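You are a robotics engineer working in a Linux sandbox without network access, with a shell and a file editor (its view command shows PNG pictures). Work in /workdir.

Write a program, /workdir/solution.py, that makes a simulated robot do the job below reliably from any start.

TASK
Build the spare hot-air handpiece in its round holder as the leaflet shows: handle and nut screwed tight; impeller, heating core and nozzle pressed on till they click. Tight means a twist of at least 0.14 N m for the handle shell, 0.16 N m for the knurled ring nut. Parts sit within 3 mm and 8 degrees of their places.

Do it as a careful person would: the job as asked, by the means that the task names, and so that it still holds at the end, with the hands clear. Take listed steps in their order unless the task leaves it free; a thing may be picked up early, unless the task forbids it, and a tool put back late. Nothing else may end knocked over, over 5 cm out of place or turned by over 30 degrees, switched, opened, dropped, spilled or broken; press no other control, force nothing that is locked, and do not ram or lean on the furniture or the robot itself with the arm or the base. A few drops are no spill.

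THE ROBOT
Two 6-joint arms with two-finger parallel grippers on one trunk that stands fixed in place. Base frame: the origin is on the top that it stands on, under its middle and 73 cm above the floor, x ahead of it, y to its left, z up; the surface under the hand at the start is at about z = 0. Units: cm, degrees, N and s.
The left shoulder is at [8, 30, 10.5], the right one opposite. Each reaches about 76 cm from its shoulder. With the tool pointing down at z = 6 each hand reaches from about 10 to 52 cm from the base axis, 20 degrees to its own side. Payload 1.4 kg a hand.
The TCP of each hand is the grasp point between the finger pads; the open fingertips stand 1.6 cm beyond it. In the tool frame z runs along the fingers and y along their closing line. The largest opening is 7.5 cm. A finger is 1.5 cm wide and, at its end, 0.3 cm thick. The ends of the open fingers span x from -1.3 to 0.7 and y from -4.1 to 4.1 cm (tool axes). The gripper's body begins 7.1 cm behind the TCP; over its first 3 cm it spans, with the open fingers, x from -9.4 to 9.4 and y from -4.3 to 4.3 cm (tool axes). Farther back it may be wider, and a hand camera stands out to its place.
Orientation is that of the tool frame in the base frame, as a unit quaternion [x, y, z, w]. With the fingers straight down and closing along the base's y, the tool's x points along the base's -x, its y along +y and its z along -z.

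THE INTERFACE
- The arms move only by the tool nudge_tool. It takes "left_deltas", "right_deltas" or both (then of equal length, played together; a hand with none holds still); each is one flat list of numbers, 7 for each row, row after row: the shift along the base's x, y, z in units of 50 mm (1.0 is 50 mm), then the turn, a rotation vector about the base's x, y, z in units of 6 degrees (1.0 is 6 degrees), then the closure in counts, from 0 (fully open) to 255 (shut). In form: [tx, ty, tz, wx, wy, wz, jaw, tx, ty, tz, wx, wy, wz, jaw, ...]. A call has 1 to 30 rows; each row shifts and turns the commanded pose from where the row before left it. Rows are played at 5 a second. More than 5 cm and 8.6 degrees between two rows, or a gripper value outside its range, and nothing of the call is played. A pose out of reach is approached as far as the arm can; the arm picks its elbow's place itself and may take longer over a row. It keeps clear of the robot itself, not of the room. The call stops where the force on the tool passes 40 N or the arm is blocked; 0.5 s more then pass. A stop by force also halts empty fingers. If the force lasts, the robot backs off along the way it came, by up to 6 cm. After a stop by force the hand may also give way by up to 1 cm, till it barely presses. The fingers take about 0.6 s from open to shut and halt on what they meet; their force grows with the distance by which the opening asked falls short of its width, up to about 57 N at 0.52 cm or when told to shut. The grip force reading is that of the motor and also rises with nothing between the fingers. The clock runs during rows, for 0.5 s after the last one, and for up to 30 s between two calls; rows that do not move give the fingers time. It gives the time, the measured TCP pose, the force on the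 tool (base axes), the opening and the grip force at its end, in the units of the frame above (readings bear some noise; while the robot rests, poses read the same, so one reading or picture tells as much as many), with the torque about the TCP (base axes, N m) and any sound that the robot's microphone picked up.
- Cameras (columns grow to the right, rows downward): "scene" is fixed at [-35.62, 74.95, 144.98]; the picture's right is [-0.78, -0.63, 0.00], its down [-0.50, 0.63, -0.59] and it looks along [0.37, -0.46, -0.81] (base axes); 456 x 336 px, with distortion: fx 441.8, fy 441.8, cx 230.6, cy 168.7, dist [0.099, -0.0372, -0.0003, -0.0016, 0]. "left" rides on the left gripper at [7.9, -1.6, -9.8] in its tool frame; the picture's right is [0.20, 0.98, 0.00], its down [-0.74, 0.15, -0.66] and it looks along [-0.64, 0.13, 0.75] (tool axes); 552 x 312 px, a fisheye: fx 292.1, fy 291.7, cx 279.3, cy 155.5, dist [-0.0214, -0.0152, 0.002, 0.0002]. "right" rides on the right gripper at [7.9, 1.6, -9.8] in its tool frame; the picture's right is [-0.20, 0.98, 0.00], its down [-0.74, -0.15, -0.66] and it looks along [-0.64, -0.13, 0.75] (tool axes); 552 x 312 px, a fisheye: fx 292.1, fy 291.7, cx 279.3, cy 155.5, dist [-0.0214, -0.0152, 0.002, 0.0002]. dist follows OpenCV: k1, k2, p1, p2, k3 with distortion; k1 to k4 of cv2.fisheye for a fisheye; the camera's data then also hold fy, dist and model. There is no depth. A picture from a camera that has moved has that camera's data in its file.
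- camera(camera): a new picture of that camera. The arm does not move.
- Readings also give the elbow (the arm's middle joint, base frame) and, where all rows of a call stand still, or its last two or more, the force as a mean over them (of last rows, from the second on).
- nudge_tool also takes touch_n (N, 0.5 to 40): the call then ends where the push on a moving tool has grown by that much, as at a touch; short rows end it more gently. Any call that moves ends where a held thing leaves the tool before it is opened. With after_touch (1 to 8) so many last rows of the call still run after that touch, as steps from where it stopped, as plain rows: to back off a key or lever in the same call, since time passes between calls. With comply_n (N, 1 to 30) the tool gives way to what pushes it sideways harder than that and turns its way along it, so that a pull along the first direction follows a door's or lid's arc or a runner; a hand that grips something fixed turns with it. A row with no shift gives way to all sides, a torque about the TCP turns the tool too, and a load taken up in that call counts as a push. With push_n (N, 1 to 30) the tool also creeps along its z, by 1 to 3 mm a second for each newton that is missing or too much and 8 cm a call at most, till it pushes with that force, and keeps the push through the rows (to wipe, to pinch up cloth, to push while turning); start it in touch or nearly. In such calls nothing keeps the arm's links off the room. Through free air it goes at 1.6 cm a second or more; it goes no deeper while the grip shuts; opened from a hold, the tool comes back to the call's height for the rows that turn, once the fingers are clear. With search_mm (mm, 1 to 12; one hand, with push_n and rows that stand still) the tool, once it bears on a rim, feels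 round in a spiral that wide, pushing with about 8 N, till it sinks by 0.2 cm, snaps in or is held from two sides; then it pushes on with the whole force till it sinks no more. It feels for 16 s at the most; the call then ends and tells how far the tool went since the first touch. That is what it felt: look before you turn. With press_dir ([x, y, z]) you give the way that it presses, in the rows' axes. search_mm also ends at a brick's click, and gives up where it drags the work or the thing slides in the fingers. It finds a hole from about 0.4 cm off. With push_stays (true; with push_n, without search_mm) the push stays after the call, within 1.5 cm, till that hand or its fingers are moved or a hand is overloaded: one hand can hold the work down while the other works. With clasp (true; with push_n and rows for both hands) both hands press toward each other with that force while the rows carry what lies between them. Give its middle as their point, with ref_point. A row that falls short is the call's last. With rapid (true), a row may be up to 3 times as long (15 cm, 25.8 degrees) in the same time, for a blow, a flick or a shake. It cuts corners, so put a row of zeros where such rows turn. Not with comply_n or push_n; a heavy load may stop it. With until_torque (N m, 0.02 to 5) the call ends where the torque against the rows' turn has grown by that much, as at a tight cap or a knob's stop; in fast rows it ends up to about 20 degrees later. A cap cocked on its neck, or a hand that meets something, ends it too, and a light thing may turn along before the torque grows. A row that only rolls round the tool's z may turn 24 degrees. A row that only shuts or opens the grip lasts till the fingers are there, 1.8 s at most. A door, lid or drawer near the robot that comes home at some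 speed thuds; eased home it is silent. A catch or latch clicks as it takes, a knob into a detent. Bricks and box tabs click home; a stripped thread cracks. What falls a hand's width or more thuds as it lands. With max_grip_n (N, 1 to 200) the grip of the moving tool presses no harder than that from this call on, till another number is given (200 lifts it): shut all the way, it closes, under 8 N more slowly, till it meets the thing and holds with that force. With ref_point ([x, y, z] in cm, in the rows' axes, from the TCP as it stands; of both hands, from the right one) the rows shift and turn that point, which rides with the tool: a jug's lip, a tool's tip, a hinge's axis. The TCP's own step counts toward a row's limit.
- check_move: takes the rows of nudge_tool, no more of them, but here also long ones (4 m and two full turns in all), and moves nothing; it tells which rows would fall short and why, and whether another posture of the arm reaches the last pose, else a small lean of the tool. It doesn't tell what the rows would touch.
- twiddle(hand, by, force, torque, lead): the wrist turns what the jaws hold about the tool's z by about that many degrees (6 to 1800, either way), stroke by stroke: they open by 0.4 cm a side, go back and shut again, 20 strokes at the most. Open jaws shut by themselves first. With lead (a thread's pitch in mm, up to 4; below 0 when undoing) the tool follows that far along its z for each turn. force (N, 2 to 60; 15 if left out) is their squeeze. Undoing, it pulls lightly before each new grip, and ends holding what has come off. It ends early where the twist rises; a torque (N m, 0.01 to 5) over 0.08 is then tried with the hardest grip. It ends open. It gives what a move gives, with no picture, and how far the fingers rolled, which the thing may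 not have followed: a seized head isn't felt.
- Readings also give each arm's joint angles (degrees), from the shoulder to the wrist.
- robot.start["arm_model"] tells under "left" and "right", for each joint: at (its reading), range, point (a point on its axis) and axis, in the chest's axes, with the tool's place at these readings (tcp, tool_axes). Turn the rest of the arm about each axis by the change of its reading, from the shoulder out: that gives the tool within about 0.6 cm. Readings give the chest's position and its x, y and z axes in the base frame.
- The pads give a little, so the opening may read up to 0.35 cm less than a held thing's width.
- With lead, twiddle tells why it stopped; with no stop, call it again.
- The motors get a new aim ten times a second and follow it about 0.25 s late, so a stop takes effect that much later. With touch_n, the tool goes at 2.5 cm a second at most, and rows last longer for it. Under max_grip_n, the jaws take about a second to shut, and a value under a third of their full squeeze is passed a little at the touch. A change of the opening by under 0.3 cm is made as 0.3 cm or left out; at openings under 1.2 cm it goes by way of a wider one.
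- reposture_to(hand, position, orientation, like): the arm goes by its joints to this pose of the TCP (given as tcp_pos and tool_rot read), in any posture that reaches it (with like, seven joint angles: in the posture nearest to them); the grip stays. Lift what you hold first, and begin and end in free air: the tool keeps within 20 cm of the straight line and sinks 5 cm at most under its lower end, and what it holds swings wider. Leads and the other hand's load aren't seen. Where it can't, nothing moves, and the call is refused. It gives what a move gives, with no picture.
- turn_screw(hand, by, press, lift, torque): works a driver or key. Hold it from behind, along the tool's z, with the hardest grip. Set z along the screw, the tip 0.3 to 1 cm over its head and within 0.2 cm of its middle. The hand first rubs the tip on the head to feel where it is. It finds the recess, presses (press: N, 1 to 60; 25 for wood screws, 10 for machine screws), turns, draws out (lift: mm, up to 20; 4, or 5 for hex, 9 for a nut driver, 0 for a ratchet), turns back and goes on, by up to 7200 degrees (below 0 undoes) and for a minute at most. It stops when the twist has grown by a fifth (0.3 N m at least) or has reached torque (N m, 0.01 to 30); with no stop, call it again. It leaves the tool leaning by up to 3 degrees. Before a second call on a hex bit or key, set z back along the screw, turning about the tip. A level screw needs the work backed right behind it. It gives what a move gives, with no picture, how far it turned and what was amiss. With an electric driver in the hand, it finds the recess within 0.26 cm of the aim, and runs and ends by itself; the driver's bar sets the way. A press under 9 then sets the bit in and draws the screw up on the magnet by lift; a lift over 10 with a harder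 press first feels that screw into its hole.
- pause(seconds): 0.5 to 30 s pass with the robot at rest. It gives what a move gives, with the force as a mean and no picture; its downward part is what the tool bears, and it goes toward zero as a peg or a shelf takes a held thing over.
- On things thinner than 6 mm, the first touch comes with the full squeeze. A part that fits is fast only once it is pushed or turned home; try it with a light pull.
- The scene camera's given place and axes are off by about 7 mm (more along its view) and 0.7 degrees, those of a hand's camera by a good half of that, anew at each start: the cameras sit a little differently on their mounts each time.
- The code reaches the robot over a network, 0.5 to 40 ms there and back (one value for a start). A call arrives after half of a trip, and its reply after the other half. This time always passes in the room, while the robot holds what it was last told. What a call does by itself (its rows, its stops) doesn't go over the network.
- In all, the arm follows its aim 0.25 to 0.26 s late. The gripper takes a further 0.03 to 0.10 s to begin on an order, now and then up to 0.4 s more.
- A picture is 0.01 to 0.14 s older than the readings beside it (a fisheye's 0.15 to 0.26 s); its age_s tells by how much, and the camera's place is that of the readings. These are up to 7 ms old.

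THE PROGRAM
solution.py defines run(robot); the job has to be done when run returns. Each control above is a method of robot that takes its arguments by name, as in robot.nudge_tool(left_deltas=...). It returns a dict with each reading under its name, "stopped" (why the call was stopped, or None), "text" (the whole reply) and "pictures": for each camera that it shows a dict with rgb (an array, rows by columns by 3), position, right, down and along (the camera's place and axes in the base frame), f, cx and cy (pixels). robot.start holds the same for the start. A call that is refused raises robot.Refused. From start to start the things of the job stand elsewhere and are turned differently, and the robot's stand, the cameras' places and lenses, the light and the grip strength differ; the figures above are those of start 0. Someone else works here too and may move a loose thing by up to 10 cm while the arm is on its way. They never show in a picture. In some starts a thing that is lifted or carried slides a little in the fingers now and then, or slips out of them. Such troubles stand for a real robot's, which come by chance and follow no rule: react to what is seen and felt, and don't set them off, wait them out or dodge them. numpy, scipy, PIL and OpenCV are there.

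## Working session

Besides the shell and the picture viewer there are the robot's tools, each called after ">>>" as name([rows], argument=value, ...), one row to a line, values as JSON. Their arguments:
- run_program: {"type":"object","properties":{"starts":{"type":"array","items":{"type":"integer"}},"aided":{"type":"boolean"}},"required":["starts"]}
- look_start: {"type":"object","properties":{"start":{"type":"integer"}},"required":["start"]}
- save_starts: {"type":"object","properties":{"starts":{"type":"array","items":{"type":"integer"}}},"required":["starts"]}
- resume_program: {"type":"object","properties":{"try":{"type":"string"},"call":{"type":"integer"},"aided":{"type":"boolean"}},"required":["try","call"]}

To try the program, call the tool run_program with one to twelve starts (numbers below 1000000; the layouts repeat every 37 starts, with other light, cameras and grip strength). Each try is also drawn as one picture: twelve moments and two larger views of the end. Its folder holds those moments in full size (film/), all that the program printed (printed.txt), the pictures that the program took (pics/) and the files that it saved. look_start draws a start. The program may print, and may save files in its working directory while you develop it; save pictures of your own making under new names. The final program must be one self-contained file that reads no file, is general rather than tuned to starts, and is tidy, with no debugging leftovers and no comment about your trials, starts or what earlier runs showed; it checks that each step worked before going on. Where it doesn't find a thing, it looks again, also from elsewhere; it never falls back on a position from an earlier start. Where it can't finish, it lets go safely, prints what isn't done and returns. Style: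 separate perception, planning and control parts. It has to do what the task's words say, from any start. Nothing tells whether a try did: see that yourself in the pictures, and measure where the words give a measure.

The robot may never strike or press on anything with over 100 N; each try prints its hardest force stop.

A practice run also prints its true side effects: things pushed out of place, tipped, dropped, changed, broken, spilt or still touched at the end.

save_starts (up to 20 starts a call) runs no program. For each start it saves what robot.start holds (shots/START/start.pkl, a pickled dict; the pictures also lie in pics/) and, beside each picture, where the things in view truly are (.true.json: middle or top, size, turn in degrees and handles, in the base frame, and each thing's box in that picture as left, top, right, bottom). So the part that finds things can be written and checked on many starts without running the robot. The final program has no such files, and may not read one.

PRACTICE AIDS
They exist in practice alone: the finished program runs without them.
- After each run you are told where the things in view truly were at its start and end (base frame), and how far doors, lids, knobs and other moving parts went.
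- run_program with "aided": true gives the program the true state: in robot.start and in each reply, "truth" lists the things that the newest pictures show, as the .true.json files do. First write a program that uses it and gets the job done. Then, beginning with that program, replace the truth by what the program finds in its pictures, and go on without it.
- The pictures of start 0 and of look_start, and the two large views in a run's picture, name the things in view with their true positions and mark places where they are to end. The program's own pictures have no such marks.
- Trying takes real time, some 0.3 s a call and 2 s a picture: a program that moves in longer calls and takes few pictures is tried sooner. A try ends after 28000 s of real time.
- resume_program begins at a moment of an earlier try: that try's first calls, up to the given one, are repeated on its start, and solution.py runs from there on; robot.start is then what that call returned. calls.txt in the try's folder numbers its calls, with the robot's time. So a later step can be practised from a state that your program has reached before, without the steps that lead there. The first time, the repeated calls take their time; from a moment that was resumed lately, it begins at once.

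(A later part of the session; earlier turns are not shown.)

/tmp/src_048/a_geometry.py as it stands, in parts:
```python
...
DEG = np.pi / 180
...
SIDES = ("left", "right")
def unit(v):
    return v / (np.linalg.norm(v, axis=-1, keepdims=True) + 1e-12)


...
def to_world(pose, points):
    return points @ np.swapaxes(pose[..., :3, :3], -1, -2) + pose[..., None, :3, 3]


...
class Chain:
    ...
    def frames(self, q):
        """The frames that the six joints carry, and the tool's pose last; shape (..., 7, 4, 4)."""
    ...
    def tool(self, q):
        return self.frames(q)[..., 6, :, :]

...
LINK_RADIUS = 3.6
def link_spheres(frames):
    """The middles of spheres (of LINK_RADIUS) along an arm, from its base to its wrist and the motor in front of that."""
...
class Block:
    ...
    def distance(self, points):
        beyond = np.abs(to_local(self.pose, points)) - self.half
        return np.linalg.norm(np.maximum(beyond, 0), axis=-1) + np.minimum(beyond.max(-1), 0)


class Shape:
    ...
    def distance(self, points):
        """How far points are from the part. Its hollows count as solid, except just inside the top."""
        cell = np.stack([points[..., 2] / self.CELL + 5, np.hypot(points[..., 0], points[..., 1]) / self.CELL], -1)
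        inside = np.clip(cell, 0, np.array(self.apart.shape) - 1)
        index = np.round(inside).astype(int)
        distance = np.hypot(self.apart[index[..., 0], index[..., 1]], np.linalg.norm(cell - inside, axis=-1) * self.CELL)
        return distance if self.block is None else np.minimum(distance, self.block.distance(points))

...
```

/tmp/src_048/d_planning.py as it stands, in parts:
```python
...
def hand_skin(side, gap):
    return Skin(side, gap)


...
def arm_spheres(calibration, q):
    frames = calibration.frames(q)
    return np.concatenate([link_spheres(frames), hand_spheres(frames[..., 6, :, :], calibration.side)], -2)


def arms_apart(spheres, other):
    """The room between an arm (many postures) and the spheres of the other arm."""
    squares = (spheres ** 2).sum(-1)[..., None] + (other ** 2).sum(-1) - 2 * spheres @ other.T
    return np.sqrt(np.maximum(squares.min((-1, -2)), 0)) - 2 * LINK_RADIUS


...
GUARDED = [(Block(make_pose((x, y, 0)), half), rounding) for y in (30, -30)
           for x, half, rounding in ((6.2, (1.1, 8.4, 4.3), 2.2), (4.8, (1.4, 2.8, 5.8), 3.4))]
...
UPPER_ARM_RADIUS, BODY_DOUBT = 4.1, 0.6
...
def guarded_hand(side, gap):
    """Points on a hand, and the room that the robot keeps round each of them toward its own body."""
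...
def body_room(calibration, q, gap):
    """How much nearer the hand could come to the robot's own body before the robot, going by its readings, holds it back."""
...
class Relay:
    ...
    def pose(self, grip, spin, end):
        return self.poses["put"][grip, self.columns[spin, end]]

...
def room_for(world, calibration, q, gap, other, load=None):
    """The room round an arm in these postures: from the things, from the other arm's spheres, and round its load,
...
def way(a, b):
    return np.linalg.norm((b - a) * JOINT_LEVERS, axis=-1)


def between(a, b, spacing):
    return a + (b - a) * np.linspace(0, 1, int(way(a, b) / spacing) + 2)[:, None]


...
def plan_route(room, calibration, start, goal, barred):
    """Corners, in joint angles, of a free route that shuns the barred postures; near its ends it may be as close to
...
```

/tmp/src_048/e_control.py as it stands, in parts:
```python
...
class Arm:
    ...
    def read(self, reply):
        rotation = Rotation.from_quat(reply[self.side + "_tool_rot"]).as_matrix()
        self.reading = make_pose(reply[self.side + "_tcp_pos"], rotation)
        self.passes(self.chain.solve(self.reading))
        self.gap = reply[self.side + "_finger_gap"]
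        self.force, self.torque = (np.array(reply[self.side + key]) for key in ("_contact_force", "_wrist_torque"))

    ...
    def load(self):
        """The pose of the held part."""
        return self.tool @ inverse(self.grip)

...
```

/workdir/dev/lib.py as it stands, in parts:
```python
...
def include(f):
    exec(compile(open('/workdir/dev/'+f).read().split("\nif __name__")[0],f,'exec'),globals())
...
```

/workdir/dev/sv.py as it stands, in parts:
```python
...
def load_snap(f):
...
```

```bash
cd /workdir; export OMP_NUM_THREADS=1 OPENBLAS_NUM_THREADS=1; cat > /tmp/t1.py <<'E'
exec(open('/workdir/dev/lib.py').read()); include('sv.py')
for f in ('s0817_found_nozzle.pkl','s0818_setback.pkl','s0821_take_nut.pkl'):
    st,cal,pics,W=load_snap('/workdir/runs/049_start70/'+f)
    print(f)
    for s in SIDES:
        a=st['arms'][s]
        q=a[-1]; print(s,np.degrees(q), cal[s].tool(q)[:3,3], cal[s].tool(q)[:3,2],cal[s].tool(q)[:3,0], 'body room',body_room(cal[s],q[None],7.5)); print(cal[s].frames(q)[:,:3,3].round(1).tolist())
        sk=hand_skin(s,7.5); P=to_world(cal[s].tool(q),sk.points.reshape(-1,3))
        print('  nearest',sorted([(round(float(b.distance(P).min()),1),getattr(b,'name',None) or b.pose[:3,3].round().tolist()) for b in W.bodies+W.fixtures],key=lambda x:x[0])[:4],'lowest',P[:,2].min())
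        L=link_spheres(cal[s].frames(q))
        print('  links',sorted([(round(float(b.distance(L).min()),1),getattr(b,'name',None) or b.pose[:3,3].round().tolist()) for b in W.bodies+W.fixtures],key=lambda x:x[0])[:4])
    print({n:b.middle for n,b in W.loose.items()})
    print(arms_apart(arm_spheres(cal['left'],st['arms']['left'][-1][None]),arm_spheres(cal['right'],st['arms']['right'][-1])))
E
python /tmp/t1.py; grep -n "ROBOT_BLOCKS\|LINK_RADIUS =" -A2 src/a_geometry.py src/c_search.py | head -30; grep -n "def link_spheres" -A14 src/a_geometry.py
```

```text
s0817_found_nozzle.pkl
left [ 20.77 -20.93  15.26 -18.4   -0.73  -0.72] [25.45 37.66 19.82] [ 0.37  0.13 -0.92] [-0.87 -0.29 -0.39] body room [3.]
[[5.6, 30.2, -0.1], [7.2, 30.8, 10.5], [-2.0, 27.7, 35.0], [20.3, 35.8, 43.6], [23.1, 36.7, 36.8], [23.1, 36.7, 36.8], [25.4, 37.7, 19.8]]
  nearest [(11.5, [40.0, 86.0, 0.0]), (15.4, [48.0, 86.0, 9.0]), (16.5, [6.0, 30.0, 4.0]), (22.8, [6.0, 30.0, 1.0])] lowest 18.071714309050265
  links [(-2.9, [6.0, 30.0, 4.0]), (2.3, [6.0, 30.0, 1.0]), (15.3, [40.0, 86.0, 0.0]), (22.3, [48.0, 86.0, 9.0])]
right [ 49.68  -3.66  17.94 -20.76 -47.26  85.24] [ 34.18 -20.84  20.08] [ 0.54 -0.45 -0.71] [ 0.49 -0.52  0.7 ] body room [3.]
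[[6.4, -30.2, -0.3], [7.6, -28.8, 10.2], [6.2, -30.0, 36.5], [22.9, -11.1, 36.2], [23.1, -11.0, 28.8], [23.1, -11.0, 28.8], [34.2, -20.8, 20.1]]
  nearest [(5.3, 'barrel'), (5.8, 'handle'), (5.9, 'core'), (5.9, 'mica')] lowest 17.921834489701464
  links [(-2.2, [6.0, -30.0, 4.0]), (2.0, [6.0, -30.0, 1.0]), (6.2, 'barrel'), (7.4, 'core')]
{'guard': array([ 20.21, -22.33,   1.61]), 'nut': array([ -1.16, -15.46,   1.34]), 'nozzle': array([  9.89, -11.38,   1.13])}
[32.96]
s0818_setback.pkl
left [ 20.94 -20.9   15.22 -18.4   -0.84  -0.74] [25.45 37.69 19.84] [ 0.37  0.13 -0.92] [-0.87 -0.29 -0.39] body room [3.]
[[5.6, 30.2, -0.1], [7.2, 30.8, 10.5], [-1.9, 27.7, 35.0], [20.3, 35.8, 43.6], [23.1, 36.8, 36.8], [23.1, 36.8, 36.8], [25.5, 37.7, 19.8]]
  nearest [(11.5, [40.0, 86.0, 0.0]), (15.4, [48.0, 86.0, 9.0]), (16.5, [6.0, 30.0, 4.0]), (22.8, [6.0, 30.0, 1.0])] lowest 18.092185585485694
  links [(-2.9, [6.0, 30.0, 4.0]), (2.3, [6.0, 30.0, 1.0]), (15.3, [40.0, 86.0, 0.0]), (22.3, [48.0, 86.0, 9.0])]
right [123.16 -43.35  39.63 -26.79 -29.26 -11.79] [  4.64 -15.15  14.35] [ 0.19  0.56 -0.81] [ 0.33 -0.81 -0.48] body room [2.12]
[[6.4, -30.2, -0.3], [5.2, -28.6, 10.1], [14.4, -44.0, 29.5], [1.5, -23.5, 36.7], [0.0, -20.8, 29.9], [0.0, -20.8, 29.9], [4.6, -15.2, 14.3]]
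  nearest [(7.4, [6.0, -30.0, 4.0]), (8.6, 'nut'), (10.5, [0.0, 0.0, 7.0]), (10.8, 'nozzle')] lowest 11.403653672864145
  links [(-3.0, [6.0, -30.0, 4.0]), (2.0, [6.0, -30.0, 1.0]), (11.6, [20.0, -42.0, 1.0]), (13.5, 'nut')]
{'guard': array([ 20.21, -22.33,   1.61]), 'nut': array([ -1.16, -15.46,   1.34]), 'nozzle': array([  9.89, -11.38,   1.13])}
[34.99]
s0821_take_nut.pkl
left [ 20.94 -20.9   15.22 -18.4   -0.84  -0.74] [25.45 37.69 19.84] [ 0.37  0.13 -0.92] [-0.87 -0.29 -0.39] body room [3.]
[[5.6, 30.2, -0.1], [7.2, 30.8, 10.5], [-1.9, 27.7, 35.0], [20.3, 35.8, 43.6], [23.1, 36.8, 36.8], [23.1, 36.8, 36.8], [25.5, 37.7, 19.8]]
  nearest [(11.5, [40.0, 86.0, 0.0]), (15.4, [48.0, 86.0, 9.0]), (16.5, [6.0, 30.0, 4.0]), (22.8, [6.0, 30.0, 1.0])] lowest 18.092185585485694
  links [(-2.9, [6.0, 30.0, 4.0]), (2.3, [6.0, 30.0, 1.0]), (15.3, [40.0, 86.0, 0.0]), (22.3, [48.0, 86.0, 9.0])]
right [ 91.88 -35.12  50.41 -29.21  26.68  69.2 ] [  1.64 -16.16   6.91] [-0.48  0.12 -0.87] [ 0.84 -0.24 -0.49] body room [2.32]
[[6.4, -30.2, -0.3], [6.2, -28.3, 10.2], [6.0, -43.4, 31.8], [5.8, -18.2, 30.9], [5.9, -17.1, 23.5], [5.9, -17.1, 23.5], [1.6, -16.2, 6.9]]
  nearest [(3.4, 'nut'), (4.4, [6.0, -30.0, 1.0]), (4.8, [6.0, -30.0, 4.0]), (5.9, [0.0, 0.0, 7.0])] lowest 5.155246570152428
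  links [(-2.7, [6.0, -30.0, 4.0]), (2.0, [6.0, -30.0, 1.0]), (11.4, [20.0, -42.0, 1.0]), (12.7, [0.0, 0.0, 7.0])]
{'guard': array([ 20.21, -22.33,   1.61]), 'nut': array([ -1.16, -15.46,   1.34]), 'nozzle': array([  9.89, -11.38,   1.13])}
[31.99]
src/a_geometry.py:183:LINK_RADIUS = 3.6
src/a_geometry.py-184-
src/a_geometry.py-185-
--
src/a_geometry.py:448:ROBOT_BLOCKS = [Block(make_pose((0, 0, 7)), (3.5, 3.5, 7))] + [
src/a_geometry.py-449-    Block(make_pose((5.5, y, half[2])), half) for y in (30, -30) for half in ((3.5, 10, 0.6), (3.5, 3.5, 4))]
--
src/c_search.py:305:            found = found | find_parts(pictures, names, list(found.values()), ROBOT_BLOCKS, *BENCH)
src/c_search.py-306-            adjust(pictures, list(found.values()), widths=(2, 1.5, 1, 1), calibrate=True, play=1.5)
src/c_search.py-307-    return found
186:def link_spheres(frames):
187-    """The middles of spheres (of LINK_RADIUS) along an arm, from its base to its wrist and the motor in front of that."""
188-    joints, spheres = frames[..., :5, :3, 3], []
189-    for i, count in enumerate((3, 5, 5, 3)):
190-        share = np.linspace(0, 1, count + 1)[1:, None]
191-        spheres.append(joints[..., i:i + 1, :] * (1 - share) + joints[..., i + 1:i + 2, :] * share)
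192-    return np.concatenate(spheres + [to_world(frames[..., 4, :, :], np.outer((3.6, 7.2), EX))], -2)
193-
194-
195-def box_corners(x, y, z):
196-    return np.array(list(itertools.product(x, y, z)), float)
197-
198-
199-class Hull:
200-    """A convex piece of the hand: its faces hide things, points on its skin are checked for collisions."""
```

```bash
cd /workdir; export OMP_NUM_THREADS=1 OPENBLAS_NUM_THREADS=1; cat > /tmp/t2.py <<'E'
exec(open('/workdir/dev/lib.py').read()); include('sv.py')
st0,_,_,_=load_snap('/workdir/runs/049_start70/s0740_take_nut.pkl')
st,cal,pics,W=load_snap('/workdir/runs/049_start70/s0817_found_nozzle.pkl')
st1,_,_,_=load_snap('/workdir/runs/049_start70/s0818_setback.pkl')
c=cal['right']; q0=st['arms']['right'][-1]; goal=st0['arms']['right'][-1]; qs=st1['arms']['right'][-1]
print(np.degrees(goal), c.frames(goal)[:,:3,3])
sph=arm_spheres(cal['left'],st['arms']['left'][-1])
room=lambda q: room_for(W,c,q,5.9,sph)
cor=plan_route(room,c,q0,goal,[]); print(np.degrees(cor))
dense = np.vstack([between(a, b, 0.3) for a, b in zip(cor[:-1], cor[1:])])
tools = c.chain.tool(dense)
turns = np.linalg.norm(tools[1:, :3, :3] - tools[:-1, :3, :3], axis=(1, 2)) / np.sqrt(2)
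steps = np.maximum(np.linalg.norm(np.diff(tools[:, :3, 3], axis=0), axis=1) / 4.0, turns / (7.5 * DEG))
length = np.r_[0, np.cumsum(steps + 1e-6)]
count = int(length[-1]) + 3
pace = np.minimum(np.minimum(np.arange(count), np.arange(count)[::-1]) + 1, 3)
stations = np.cumsum(pace) / pace.sum() * length[-1]
Q=np.stack([np.interp(stations, length, joint) for joint in dense.T], 1)
for i,q in enumerate(Q): print(i+1,np.degrees(q).round(0),c.tool(q)[:3,3].round(1),room(q[None]).round(1),body_room(c,q[None],5.9).round(1),way(q,qs).round(1))
print(st['model']['right'])
E
python /tmp/t2.py
```

```text
[134.5  -48.72  54.65 -35.18 -21.81 -41.51] [[  6.41 -30.22  -0.34]
 [  4.87 -28.8   10.13]
 [ 18.14 -43.28  27.79]
 [  0.95 -25.05  30.71]
 [ -0.96 -22.87  23.89]
 [ -0.96 -22.87  23.89]
 [ -1.12 -18.37   7.29]]
[[ 49.68  -3.66  17.94 -20.76 -47.26  85.24]
 [112.27 -39.1   37.13 -24.14 -28.73  -8.44]
 [134.5  -48.72  54.65 -35.18 -21.81 -41.51]]
1 [ 51.  -5.  18. -21. -47.  83.] [ 33.5 -20.4  20.1] [3.1] [3.] 60.9
2 [ 55.  -6.  19. -21. -46.  78.] [ 32.2 -19.4  20.1] [3.4] [3.] 58.1
3 [ 59.  -9.  21. -21. -44.  71.] [ 30.2 -18.2  20. ] [3.5] [3.] 53.8
4 [ 64. -12.  22. -22. -43.  63.] [ 28.1 -17.1  19.8] [3.5] [3.] 49.5
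5 [ 69. -15.  24. -22. -41.  56.] [ 26.  -16.3  19.4] [3.5] [3.] 45.2
6 [ 74. -18.  26. -22. -40.  48.] [ 23.8 -15.5  19. ] [3.5] [3.] 40.8
7 [ 80. -21.  27. -22. -38.  41.] [ 21.6 -15.   18.5] [3.5] [3.] 36.3
8 [ 85. -23.  29. -23. -37.  33.] [ 19.4 -14.6  18. ] [3.5] [3.] 31.9
9 [ 90. -26.  30. -23. -35.  25.] [ 17.1 -14.4  17.4] [3.5] [3.] 27.4
10 [ 95. -29.  32. -23. -34.  17.] [ 14.9 -14.3  16.7] [3.5] [3.] 22.9
11 [100. -32.  33. -23. -32.   9.] [ 12.6 -14.4  16.1] [3.5] [3.] 18.4
12 [106. -35.  35. -24. -31.   2.] [ 10.4 -14.6  15.4] [3.5] [2.8] 13.8
13 [111. -38.  37. -24. -29.  -6.] [  8.2 -15.   14.8] [3.5] [2.5] 9.4
14 [117. -41.  41. -26. -27. -15.] [  5.8 -15.5  13.1] [3.5] [1.5] 4.9
15 [123. -44.  45. -29. -26. -24.] [  3.4 -16.2  11.1] [2.7] [0.7] 4.3
16 [128. -46.  50. -32. -24. -33.] [  1.1 -17.1   9.2] [3.5] [1.5] 8.8
17 [132. -48.  53. -34. -22. -39.] [ -0.4 -17.9   7.9] [3.2] [2.8] 12.3
18 [134. -49.  55. -35. -22. -42.] [ -1.1 -18.4   7.3] [3.3] [3.] 14.1
{'at': [11.97, 25.23, 0.0, 74.06, 81.43, 89.78, 12.01], 'range': [[-148.0, 173.0], [-88.0, 118.0], [0.0, 0.0], [2.0, 175.0], [-88.0, 88.0], [2.0, 178.0], [-118.0, 118.0]], 'point': [[6.0, -30.0, -4.09], [7.96, -29.58, 0.0], [7.96, -29.58, 0.0], [18.96, -27.25, 23.89], [43.56, -22.03, 25.85], [47.34, -21.24, 18.4], [43.43, -22.05, 14.92]], 'axis': [[0.0, 0.0, 1.0], [-0.2074, 0.9783, 0.0], [0.0, 0.0, 0.0], [-0.2074, 0.9783, 0.0], [-0.2074, 0.9783, 0.0], [-0.9782, -0.2074, 0.0127], [-0.0132, 0.0011, -0.9999]], 'slides': [False, False, False, False, False, False, False], 'tcp': [38.85, -22.03, 1.88], 'tool_axes': [[-0.9999, 0.0007, 0.0132], [0.0007, 1.0, 0.0011], [-0.0132, 0.0011, -0.9999]]}
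```

```bash
cd /workdir; export OMP_NUM_THREADS=1 OPENBLAS_NUM_THREADS=1; cat >> /tmp/t2.py <<'E'
print()
skin,kept=guarded_hand('right',6)
for q in between(Q[12],Q[17],1.0):
    out=[]
    for fr in (c.chain.frames(q), np.linalg.inv(c.footing)@c.frames(q)):
        P=to_world(fr[6],skin); sh,el=fr[1,:3,3],fr[2,:3,3]; u=unit(el-sh)
        al=np.clip((P-sh)@u,0,None); d=np.linalg.norm(P-sh-al[:,None]*u,axis=1)-UPPER_ARM_RADIUS
        i=(d-kept).argmin(); out.append(('upper',round(d[i],1),kept[i],skin[i].round(1).tolist(),round(al[i],1)))
        ds=[(round((b.distance(P)-r-kept).min(),1),k,skin[(b.distance(P)-kept).argmin()].round(1).tolist()) for k,(b,r) in enumerate(GUARDED)]
        out.append(min(ds))
    print(np.degrees(q).round(0),out)
E
python /tmp/t2.py | tail -22 | cut -c1-330; sed -n 199,262p src/a_geometry.py
```

```text
[113. -39.  38. -25. -29.  -9.] [('upper', np.float64(1.9), np.float64(-0.4), [9.8, 3.5, -8.6], np.float64(2.3)), (np.float64(7.3), 3, [9.8, 3.5, -8.6]), ('upper', np.float64(0.6), np.float64(-0.4), [9.8, 3.5, -8.6], np.float64(4.1)), (np.float64(6.9), 2, [0.6, 3.2, 1.6])]
[114. -40.  39. -26. -28. -11.] [('upper', np.float64(1.7), np.float64(-0.4), [9.8, -0.3, -8.6], np.float64(3.7)), (np.float64(7.0), 3, [9.8, 3.5, -8.6]), ('upper', np.float64(0.6), np.float64(-0.4), [9.8, -0.3, -8.6], np.float64(5.4)), (np.float64(6.7), 2, [0.6, 3.2, 1.6])]
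[115. -40.  40. -26. -28. -12.] [('upper', np.float64(1.4), np.float64(-0.4), [9.8, -0.3, -8.6], np.float64(3.3)), (np.float64(6.7), 3, [9.8, 3.5, -8.6]), ('upper', np.float64(0.3), np.float64(-0.4), [9.8, -0.3, -8.6], np.float64(5.0)), (np.float64(6.5), 2, [0.6, 3.2, 1.6])]
[116. -41.  41. -26. -28. -14.] [('upper', np.float64(1.1), np.float64(-0.4), [9.8, -0.3, -8.6], np.float64(2.9)), (np.float64(6.4), 3, [9.8, 3.5, -8.6]), ('upper', np.float64(-0.0), np.float64(-0.4), [9.8, -0.3, -8.6], np.float64(4.6)), (np.float64(6.3), 2, [0.6, 3.2, 1.6])]
[117. -41.  41. -27. -27. -16.] [('upper', np.float64(0.9), np.float64(-0.4), [9.8, -0.3, -8.6], np.float64(2.5)), (np.float64(6.2), 3, [9.8, 3.5, -8.6]), ('upper', np.float64(-0.3), np.float64(-0.4), [9.8, -0.3, -8.6], np.float64(4.2)), (np.float64(6.2), 2, [0.6, 3.2, 1.6])]
[118. -41.  42. -27. -27. -17.] [('upper', np.float64(0.7), np.float64(-0.4), [9.8, -0.3, -8.6], np.float64(2.1)), (np.float64(6.0), 3, [9.8, 3.5, -8.6]), ('upper', np.float64(-0.5), np.float64(-0.4), [9.8, -0.3, -8.6], np.float64(3.8)), (np.float64(6.1), 2, [0.6, 3.2, 1.6])]
[119. -42.  43. -28. -27. -19.] [('upper', np.float64(0.5), np.float64(-0.4), [9.8, -0.3, -8.6], np.float64(1.7)), (np.float64(5.9), 3, [9.8, 3.5, -8.6]), ('upper', np.float64(-0.7), np.float64(-0.4), [9.8, -0.3, -8.6], np.float64(3.5)), (np.float64(5.9), 3, [9.8, 3.5, -8.6])]
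[120. -42.  44. -28. -26. -20.] [('upper', np.float64(0.4), np.float64(-0.4), [9.8, -0.3, -8.6], np.float64(1.3)), (np.float64(5.7), 3, [9.8, -0.3, -8.6]), ('upper', np.float64(-0.8), np.float64(-0.4), [9.8, -0.3, -8.6], np.float64(3.1)), (np.float64(5.7), 3, [9.8, 3.5, -8.6])]
[121. -43.  45. -29. -26. -22.] [('upper', np.float64(0.3), np.float64(-0.4), [9.8, -0.3, -8.6], np.float64(0.9)), (np.float64(5.3), 3, [9.8, -0.3, -8.6]), ('upper', np.float64(-0.9), np.float64(-0.4), [9.8, -0.3, -8.6], np.float64(2.7)), (np.float64(5.5), 3, [9.8, 3.5, -8.6])]
[122. -43.  45. -29. -26. -23.] [('upper', np.float64(0.3), np.float64(-0.4), [9.8, -0.3, -8.6], np.float64(0.5)), (np.float64(5.0), 3, [9.8, -0.3, -8.6]), ('upper', np.float64(-0.9), np.float64(-0.4), [9.8, -0.3, -8.6], np.float64(2.4)), (np.float64(5.4), 3, [9.8, -0.3, -8.6])]
[123. -44.  46. -30. -25. -25.] [('upper', np.float64(0.3), np.float64(-0.4), [9.8, -0.3, -8.6], np.float64(0.2)), (np.float64(4.7), 3, [9.8, -0.3, -8.6]), ('upper', np.float64(-0.9), np.float64(-0.4), [9.8, -0.3, -8.6], np.float64(2.0)), (np.float64(5.0), 3, [9.8, -0.3, -8.6])]
[124. -44.  47. -30. -25. -26.] [('upper', np.float64(0.3), np.float64(-0.4), [9.8, -0.3, -8.6], np.float64(0.0)), (np.float64(4.5), 3, [9.8, -0.3, -8.6]), ('upper', np.float64(-0.8), np.float64(-0.4), [9.8, -0.3, -8.6], np.float64(1.6)), (np.float64(4.7), 3, [9.8, -0.3, -8.6])]
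[125. -45.  48. -31. -25. -28.] [('upper', np.float64(0.4), np.float64(-0.4), [9.8, -0.3, -8.6], np.float64(0.0)), (np.float64(4.3), 3, [9.8, -0.3, -8.6]), ('upper', np.float64(-0.6), np.float64(-0.4), [9.8, -0.3, -8.6], np.float64(1.3)), (np.float64(4.4), 3, [9.8, -0.3, -8.6])]
[126. -45.  48. -31. -24. -29.] [('upper', np.float64(0.6), np.float64(-0.4), [9.8, -0.3, -8.6], np.float64(0.0)), (np.float64(4.1), 3, [9.8, -0.3, -8.6]), ('upper', np.float64(-0.4), np.float64(-0.4), [9.8, -0.3, -8.6], np.float64(0.9)), (np.float64(4.1), 2, [0.6, -3.2, 1.6])]
[127. -46.  49. -32. -24. -31.] [('upper', np.float64(0.8), np.float64(-0.4), [9.8, -0.3, -8.6], np.float64(0.0)), (np.float64(4.0), 3, [9.8, -0.3, -8.6]), ('upper', np.float64(-0.2), np.float64(-0.4), [9.8, -0.3, -8.6], np.float64(0.6)), (np.float64(3.7), 2, [0.6, -3.2, 1.6])]
[128. -46.  50. -32. -24. -32.] [('upper', np.float64(1.0), np.float64(-0.4), [9.8, -0.3, -8.6], np.float64(0.0)), (np.float64(3.9), 3, [9.8, -0.3, -8.6]), ('upper', np.float64(0.0), np.float64(-0.4), [9.8, -0.3, -8.6], np.float64(0.2)), (np.float64(3.4), 2, [0.6, -3.2, 1.6])]
[129. -46.  51. -33. -23. -34.] [('upper', np.float64(1.3), np.float64(-0.4), [9.8, -0.3, -8.6], np.float64(0.0)), (np.float64(3.9), 3, [9.8, -0.3, -8.6]), ('upper', np.float64(0.3), np.float64(-0.4), [9.8, -0.3, -8.6], np.float64(0.0)), (np.float64(3.1), 2, [0.6, -3.2, 1.6])]
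[130. -47.  52. -33. -23. -35.] [('upper', np.float64(1.7), np.float64(-0.4), [9.8, -0.3, -8.6], np.float64(0.0)), (np.float64(3.9), 3, [9.8, -0.3, -8.6]), ('upper', np.float64(0.6), np.float64(-0.4), [9.8, -0.3, -8.6], np.float64(0.0)), (np.float64(2.8), 2, [0.6, -3.2, 1.6])]
[131. -47.  52. -34. -23. -37.] [('upper', np.float64(2.0), np.float64(-0.4), [9.8, -0.3, -8.6], np.float64(0.0)), (np.float64(4.0), 3, [9.8, -0.3, -8.6]), ('upper', np.float64(0.9), np.float64(-0.4), [9.8, -0.3, -8.6], np.float64(0.0)), (np.float64(2.6), 2, [0.6, -3.2, 1.6])]
[132. -48.  53. -34. -22. -38.] [('upper', np.float64(2.4), np.float64(-0.4), [9.8, -0.3, -8.6], np.float64(0.0)), (np.float64(4.1), 3, [9.8, -0.3, -8.6]), ('upper', np.float64(1.3), np.float64(-0.4), [9.8, -0.3, -8.6], np.float64(0.0)), (np.float64(2.4), 2, [0.6, -3.2, 1.6])]
[133. -48.  54. -35. -22. -40.] [('upper', np.float64(2.7), np.float64(-0.4), [9.8, -0.3, -8.6], np.float64(0.0)), (np.float64(4.2), 3, [9.8, -0.3, -8.6]), ('upper', np.float64(1.5), np.float64(-0.4), [6.6, -0.3, -8.6], np.float64(0.0)), (np.float64(2.3), 2, [0.6, -3.2, 1.6])]
[134. -49.  55. -35. -22. -42.] [('upper', np.float64(4.2), np.float64(0.8), [0.7, -5.5, -7.2], np.float64(0.0)), (np.float64(4.4), 3, [9.8, -0.3, -8.6]), ('upper', np.float64(2.8), np.float64(0.8), [0.7, -5.5, -7.2], np.float64(0.0)), (np.float64(2.2), 2, [0.6, -3.2, 1.6])]
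class Hull:
    """A convex piece of the hand: its faces hide things, points on its skin are checked for collisions."""

    def __init__(self, corners, spacing):
        self.corners = np.array(corners, float)
        hull = ConvexHull(self.corners)
        self.planes = np.unique(hull.equations.round(5), axis=0)
        skin = []
        for triangle in self.corners[hull.simplices]:
            n = int(np.ceil(np.linalg.norm(triangle - np.roll(triangle, 1, 0), axis=1).max() / (spacing / 2)))
            weights = np.array([(i, j, n - i - j) for i in range(n + 1) for j in range(n + 1 - i)]) / n
            skin.extend(weights @ triangle)
        kept = self.corners
        for point in skin:
            if np.linalg.norm(kept - point, axis=1).min() > spacing * 0.8:
                kept = np.vstack([kept, point])
        self.skin = kept

    def hides(self, eye, points, margin):
        """Whether the lines from the eye, or each from its eye, to the points pass through the hull, grown by margin."""
        at_eye = eye @ self.planes[:, :3].T + self.planes[:, 3] - margin
        rate = (points - eye) @ self.planes[:, :3].T
        cross = -at_eye / np.where(np.abs(rate) < 1e-9, 1e-9, rate)
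        return np.where(rate < 0, cross, 0).max(1) < np.minimum(np.where(rate >= 0, cross, 1).min(1), 1)


# A finger in tool axes, with y counted outward from its pad.
FINGER_TIP = Hull([(0.58, 0, 1.58), (-0.67, 0, 1.55), (0.62, 0.24, 1.6), (-0.67, 0.24, 1.55), (0.58, 0.1, -1),
                   (0.6, 0.72, -1), (-2.85, 0.1, -1), (-2.85, 0.72, -1)], 0.5)
FINGER_ROOT = Hull([(0.58, 0.1, -1), (0.6, 0.72, -1), (-2.85, 0.1, -1), (-2.85, 0.72, -1), (0.7, 2.25, -4.9),
                    (-6.3, 2.25, -4.9), (0.7, 2.5, -7.2), (0.6, 0.3, -7.2), (-8.6, 0.3, -7.2), (-8.6, 2.5, -7.2)], 1.3)
FINGER_EDGES = {"outer": [((0.66, 0.21, 1.6), (0.6, 0.715, -1.0)), ((0.6, 0.715, -1.0), (0.68, 2.23, -4.9))],
                "far": [((-0.67, -0.025, 1.51), (-5.17, 0.19, -3.7)), ((0.54, -0.03, 1.55), (-0.67, -0.025, 1.51))],
                "near": [((0.54, -0.03, 1.55), (0.515, 0.3, -5.3))]}
HAND_BODY = Hull(box_corners((-9.4, 0.9), (-4.6, 4.6), (-6.6, -10)), 2.0)
HAND_WRIST = Hull([(3.1 * np.cos(a) - 4.4, 3.1 * np.sin(a), z) for a in np.arange(8) * np.pi / 4 for z in (-9, -20)], 2.5)
CAMERA_HEAD = {side: Hull(box_corners((6.6, 9.8), (y - 1.9, y + 1.9), (-8.6, -12.6)), 1.8)
               for side, y in zip(SIDES, (-1.6, 1.6))}
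CAMERA_STALK = Hull(box_corners((-2, 8), (-1, 1), (-10.6, -12.6)), 2.0)
CAMERA_MOUNT = {side: make_pose((7.865, -1.643 * s, -9.813), Rotation.from_matrix(
    [[0.203 * s, -0.7387, -0.6428], [0.9792, 0.1528 * s, 0.1336 * s], [-0.0005 * s, -0.6565, 0.7543]]).as_matrix())
    for side, s in zip(SIDES, (1, -1))}
OPEN_GAP = 7.5


def finger_frames(gap):
    """From a finger's own axes to the tool's; the second finger is the mirror image of the first."""
    return [make_pose((0, s * gap / 2, 0), np.diag([1, s, 1])) for s in (1, -1)]


class Block:
    """A box, given by the pose of its middle and its half sizes."""

    def __init__(self, pose, half):
        self.pose, self.half = pose, np.array(half, float)
        self.bounds = pose[:3, 3] + np.outer((-1, 1), np.abs(pose[:3, :3]) @ self.half)

    def distance(self, points):
        beyond = np.abs(to_local(self.pose, points)) - self.half
        return np.linalg.norm(np.maximum(beyond, 0), axis=-1) + np.minimum(beyond.max(-1), 0)


class Shape:
    """A solid of revolution about z, from a profile of (radius, height) corners.
```

```bash
cd /workdir; export OMP_NUM_THREADS=1 OPENBLAS_NUM_THREADS=1; cat > /tmp/t3.py <<'E'
exec(open('/workdir/dev/lib.py').read()); include('sv.py')
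def show(f,s):
    st,cal,pics,W=load_snap(f)
    a=st['arms'][s]; q=a[-1]; T=cal[s].tool(q)
    print(f[-28:],s,np.degrees(q).round(0), T[:3,3], 'z',T[:3,2],'x',T[:3,0],'gap',a[6])
    sk=hand_skin(s,round(a[6],1)); L=sk.points.reshape(-1,3); P=to_world(T,L)
    out=[]
    for b in W.bodies+W.fixtures:
        d=b.distance(P); out.append((round(float(d.min()),1),getattr(b,'name',None) or 'fix',L[d.argmin()].round(1).tolist(),P[d.argmin()].round(1).tolist()))
    for o in sorted(out,key=lambda x:x[0])[:4]: print('   ',o)
    S=link_spheres(cal[s].frames(q))[5:]
    print('    links',sorted([(round(float(b.distance(S).min())-LINK_RADIUS,1),getattr(b,'name','fix'),int(b.distance(S).argmin())) for b in W.bodies+W.fixtures])[:3])
for f in sys.argv[2:]: show(f,sys.argv[1])
E
python /tmp/t3.py left 'runs/049_start70/s0434_take*' 'runs/049_start70/s0440_setb*'; grep -l "MET" runs/04[3-9]*/log.txt; grep -h -B2 -A1 "MET" runs/04[3-9]*/log.txt | cut -c1-200; grep -c "stack leans" runs/04[3-9]*/printed.txt | grep -v ":0"; cat runs/046_start33/printed.txt
```

```text
runs/049_start70/s0434_take* left [-69.   8.  21. -60.   3.  10.] [18.83 -5.78  7.11] z [ 0.25 -0.44 -0.86] x [-0.43  0.75 -0.51] gap 6.0
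    (1.4, 'handle', [-3.0, 5.5, -7.2], [23.1, -2.1, 14.8])
    (1.4, 'sleeve', [-3.0, 5.4, -5.8], [23.3, -2.8, 13.6])
    (3.1, 'drum', [0.6, 3.3, 1.1], [21.7, -4.2, 5.8])
    (3.4, 'holder', [0.6, 3.2, 1.6], [21.8, -4.4, 5.4])
    links [(6.3, 'handle', 10), (9.2, 'sleeve', 10), (12.6, 'fix', 10)]
runs/049_start70/s0440_setb* left [-69.  16.  21. -68.   3.  10.] [19.94 -7.5   2.67] z [ 0.25 -0.42 -0.87] x [-0.43  0.75 -0.49] gap 6.0
    (0.2, 'holder', [0.6, 3.2, 1.6], [22.9, -6.1, 1.0])
    (0.7, 'handle', [-0.7, 5.2, -4.9], [23.6, -3.3, 7.3])
    (1.2, 'sleeve', [-1.8, 5.5, -7.2], [23.7, -3.0, 9.8])
    (1.7, 'drum', [0.7, 4.6, -3.7], [22.7, -3.1, 5.6])
    links [(3.3, 'handle', 10), (5.5, 'sleeve', 10), (10.8, 'impeller', 10)]
runs/043_start20/log.txt
runs/043_start62/log.txt
runs/049_start70/log.txt
725 t=1012 w=1083 STROKES 3.69 right 9 [-0.43  0.75 -0.5 ]
729 t=1021 w=1087 take nut z 15.44 tilt 0.7/0 err [-6.8  5.9 -0.1] moved [0. 0. 0. 0. 0. 0.] worth 0.00
740 t=1030 w=1091 MET [ 0.  -0.1 -3.8 -0.3  0.2 -0.1] 0.49 0.50 [1.5 1.  0.6]
740 t=1030 w=1091 SETBACK the right hand's fingers met something @ ['finish', 'screw', 'regrip', 'close_in']
--
170 t=277 w=573 PLAN damper cost 5.1 right early 1.5 skew 0 from [34.  9.  1.] tool [ 0.24  0.24 -0.94] -> [ 0.25  0.24 -0.94] to [33. -7.  2.]
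174 t=287 w=577 take damper z -0.00 tilt 0.1/0 err [ 8.1 -8.6 -0. ] moved [ 0.3  0.3  0.  -0.   0.  -0. ] worth 0.55
184 t=296 w=581 MET [-0.3 -0.9 -3.8 -0.1  0.4 -0.2] 0.27 0.06 [-1.2 -1.9  0.1]
184 t=296 w=581 SETBACK the right hand's fingers met something @ ['put_on', 'take', 'close_in']
--
430 t=690 w=794 PLAN trim cost 4.2 left early 0.0 skew 0 from [20. -8.  1.] tool [ 0.25 -0.43 -0.87] -> [ 0.35 -0.36 -0.87] to [27. -1. 13.]
434 t=700 w=798 take trim z 0.02 tilt 0.0/0 err [-15.   -0.9   0.2] moved [ 0.7 -0.3  0.  -0.  -0.  -0. ] worth 0.59
440 t=706 w=800 MET [ 1.9 -4.1 -4.1 -0.6 -0.1 -0. ] 2.24 2.31 [-3.7  4.9  9.6]
440 t=706 w=800 SETBACK the left hand's fingers met something @ ['put_on', 'take', 'close_in']
runs/046_start33/printed.txt:1
runs/049_start70/printed.txt:1
Trying again, as the fingers did not close on the impeller.
Trying again, as the stack leans.
Trying again, as the insulator slipped out of the left hand.
Trying again, as the nut is not on the stack.
Trying again, as the nut is not on the stack.
Trying again, as the nut is not on the stack.
Trying again, as the nut is not on the stack.
Trying again, as the nut is not on the stack.
Trying again, as the nut is not on the stack.
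Trying again, as the nut is not on the stack.
Trying again, as the nut is not on the stack.
Trying again, as the nut is not on the stack.
Stopped, as the nut could not be fitted. Not done: nut, guard, nozzle
```

```bash
cd /workdir; export OMP_NUM_THREADS=1 OPENBLAS_NUM_THREADS=1; cat > /tmp/t4.py <<'E'
import glob,pickle
for f in sorted(glob.glob('/workdir/runs/049_start70/s04[3-9]*.pkl')):
    st=pickle.load(open(f,'rb')); T=st['truth']
    print(f[-28:],[(n,T[n]['centre'],T[n]['tilt']) for n in ('handle','sleeve','drum','trim') if n in T])
E
python /tmp/t4.py; python /tmp/t3.py right 'runs/049_start70/s0453_take*' 'runs/049_start70/s0466_setb*'; sed -n '434,466p' runs/049_start70/calls.txt | tr '\n' ';'; ls runs/049_start70/pics | grep png | sort -n | awk -F_ '$1>=430 && $1<=470' | tr '\n' ' '
```

```text
tart70/s0430_HEIG_sleeve.pkl [('handle', [28.0, -1.1, 10.4], 0), ('sleeve', [28.0, -1.1, 10.9], 0), ('drum', [27.0, -1.0, 2.8], 0), ('trim', [21.8, -8.2, 0.6], 0)]
tart70/s0430_done_sleeve.pkl [('handle', [28.0, -1.1, 10.4], 0), ('sleeve', [28.0, -1.1, 10.9], 0), ('drum', [27.0, -1.0, 2.8], 0), ('trim', [21.8, -8.2, 0.6], 0)]
_start70/s0434_take_trim.pkl [('handle', [28.0, -1.1, 10.4], 0), ('sleeve', [28.0, -1.1, 10.9], 0), ('drum', [27.0, -1.0, 2.8], 0), ('trim', [21.8, -8.2, 0.6], 0)]
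49_start70/s0440_setback.pkl [('handle', [28.0, -1.1, 10.4], 0), ('sleeve', [28.0, -1.1, 10.9], 0), ('drum', [27.0, -1.0, 2.8], 0), ('trim', [21.8, -8.2, 0.6], 0)]
start70/s0449_found_trim.pkl [('handle', [29.2, 0.3, 10.7], 12), ('sleeve', [29.3, 0.4, 11.2], 12), ('drum', [27.1, -0.8, 3.4], 12), ('trim', [21.8, -8.2, 0.6], 0)]
_start70/s0453_take_trim.pkl [('handle', [29.2, 0.3, 10.7], 12), ('sleeve', [29.3, 0.4, 11.2], 12), ('drum', [27.1, -0.8, 3.4], 12), ('trim', [21.8, -8.2, 0.6], 0)]
49_start70/s0466_setback.pkl [('handle', [29.2, 0.3, 10.7], 12), ('sleeve', [29.3, 0.4, 11.2], 12), ('drum', [27.1, -0.8, 3.4], 12), ('trim', [28.0, -1.0, 21.2], 0)]
tart70/s0487_take_sleeve.pkl [('handle', [29.2, 0.3, 10.7], 12), ('sleeve', [29.3, 0.4, 11.2], 12), ('drum', [27.1, -0.8, 3.4], 12), ('trim', [39.2, -12.9, 0.6], 0)]
_start70/s0497_take_trim.pkl [('handle', [27.9, -1.1, 10.4], 0), ('sleeve', [28.0, -1.1, 10.9], 0), ('drum', [26.9, -1.1, 2.8], 0), ('trim', [39.2, -12.9, 0.6], 0)]
runs/049_start70/s0453_take* right [ 44. -14.  41. -47.  24.  56.] [ 20.93 -11.01   6.24] z [-0.13  0.49 -0.86] x [ 0.21 -0.84 -0.5 ] gap 6.0
    (2.2, 'barrel', [0.6, -3.2, -3.5], [24.6, -12.4, 8.9])
    (2.3, 'handle', [-9.4, -4.6, -6.6], [24.2, -5.2, 16.7])
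    (3.4, 'sleeve', [-7.1, -5.3, -5.7], [25.3, -6.5, 14.7])
    (3.6, 'trim', [0.6, -3.0, 1.6], [23.8, -10.0, 4.6])
    links [(6.7, 'handle', 12), (9.8, 'sleeve', 12), (11.7, 'barrel', 10)]
runs/049_start70/s0466_setb* right [ 55.   2.  -9. -29.   0.   2.] [26.37 -1.43 22.48] z [ 0.27  0.44 -0.86] x [-0.44 -0.74 -0.52] gap 6.0
    (3.8, 'handle', [0.6, -3.0, 1.6], [29.1, -2.7, 20.8])
    (6.8, 'sleeve', [0.6, -3.0, 1.6], [29.1, -2.7, 20.8])
    (13.3, 'impeller', [0.6, 3.2, 1.6], [23.8, 0.5, 20.8])
    (13.9, 'motor', [0.6, 3.0, 1.6], [24.0, 0.4, 20.8])
    links [(14.4, 'fix', 0), (18.3, 'handle', 10), (21.2, 'fix', 0)]
434 700.0 s camera;435 702.4 s nudge_tool;436 703.1 s nudge_tool;437 703.9 s nudge_tool;438 705.0 s nudge_tool;439 705.8 s nudge_tool;440 706.5 s nudge_tool;441 707.5 s nudge_tool;442 708.8 s nudge_tool;443 714.2 s nudge_tool;444 718.2 s nudge_tool;445 718.2 s camera;446 722.2 s nudge_tool;447 722.2 s camera;448 727.0 s nudge_tool;449 727.0 s camera;450 736.6 s nudge_tool;451 737.5 s nudge_tool;452 738.7 s nudge_tool;453 738.7 s camera;454 741.0 s nudge_tool;455 741.7 s nudge_tool;456 742.9 s nudge_tool;457 743.6 s nudge_tool;458 744.4 s nudge_tool;459 745.1 s nudge_tool;460 745.9 s nudge_tool;461 748.4 s nudge_tool;462 749.8 s nudge_tool;463 753.0 s nudge_tool;464 757.0 s nudge_tool;465 757.1 s camera;466 757.1 s camera;444_left.png 445_right.png 450_left.png 451_right.png 
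```

```bash
cd /workdir; grep -A7 "PLAN trim" runs/049_start33/log.txt | cut -c1-200; cat runs/049_start33/printed.txt; ls runs/046_start33/film; python - <<'E'
import cv2,numpy as np,glob
fs=sorted(glob.glob('/workdir/runs/049_start70/v04[3-5]*')); print(fs)
E
ls runs/049_start70/pics | grep png | sort -n | awk -F_ '$1>=80 && $1<=500' | tr '\n' ' '
```

```text
495 t=741 w=849 PLAN trim cost 4.4 left early 0.0 skew 0 from [20. -8.  1.] tool [ 0.25 -0.43 -0.87] -> [ 0.35 -0.36 -0.87] to [27. -1. 13.]
499 t=750 w=852 take trim z 0.01 tilt 0.1/0 err [-13.5  -1.7   0.1] moved [ 0.3 -0.8  0.  -0.  -0.  -0. ] worth 0.65
510 t=762 w=856 gripped 4.37 4.40 [-0.8  1.8 -0.2  0.6  0.2 -0.1]
512 t=767 w=859 STOP [-0.03 -0.28  3.12]
515 t=771 w=865 slid [-1.7  0.2  0.7  0.1 -0.1 -0. ]
515 t=771 w=865 measure trim z 21.00 tilt 1.1/1 err [-11.7  -2.6  -0. ] | rel [-2.4  4.2] sup [0.57 0.61 0.47 0.38] play [0.1 1.1]
520 t=776 w=869 slid [ 0.1 -0.   0.4 -0.  -1.4  0. ]
520 t=776 w=869 measure trim z 16.42 tilt 1.7/0 err [-11.3  -2.6  -0.8] | rel [-0.1 -0. ] sup [0.51 0.49 0.55 0.39] play [0.1 1.2]
Trying again, as there is no free way for the left arm.
00_0s.png
01_79s.png
02_198s.png
03_388s.png
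04_735s.png
05_1119s.png
06_1381s.png
07_1888s.png
08_2597s.png
09_3366s.png
10_3731s.png
11_4229s.png
['/workdir/runs/049_start70/v0430_HEIG_sleeve.jpg', '/workdir/runs/049_start70/v0434_take_trim.jpg', '/workdir/runs/049_start70/v0449_found_trim.jpg', '/workdir/runs/049_start70/v0453_take_trim.jpg']
080_right.png 083_right.png 085_right.png 087_right.png 090_right.png 096_left.png 107_left.png 108_right.png 113_left.png 114_right.png 132_left.png 133_right.png 138_right.png 160_right.png 161_left.png 170_right.png 171_left.png 187_left.png 188_right.png 193_left.png 203_left.png 204_right.png 211_left.png 212_right.png 229_left.png 230_right.png 235_right.png 244_right.png 245_left.png 254_right.png 255_left.png 280_left.png 281_right.png 286_right.png 297_right.png 306_left.png 323_left.png 324_right.png 329_left.png 330_right.png 344_left.png 345_right.png 349_right.png 421_left.png 422_right.png 426_left.png 444_left.png 445_right.png 450_left.png 451_right.png 471_left.png 472_right.png 477_left.png 488_right.png 490_right.png 492_right.png 497_right.png 
```

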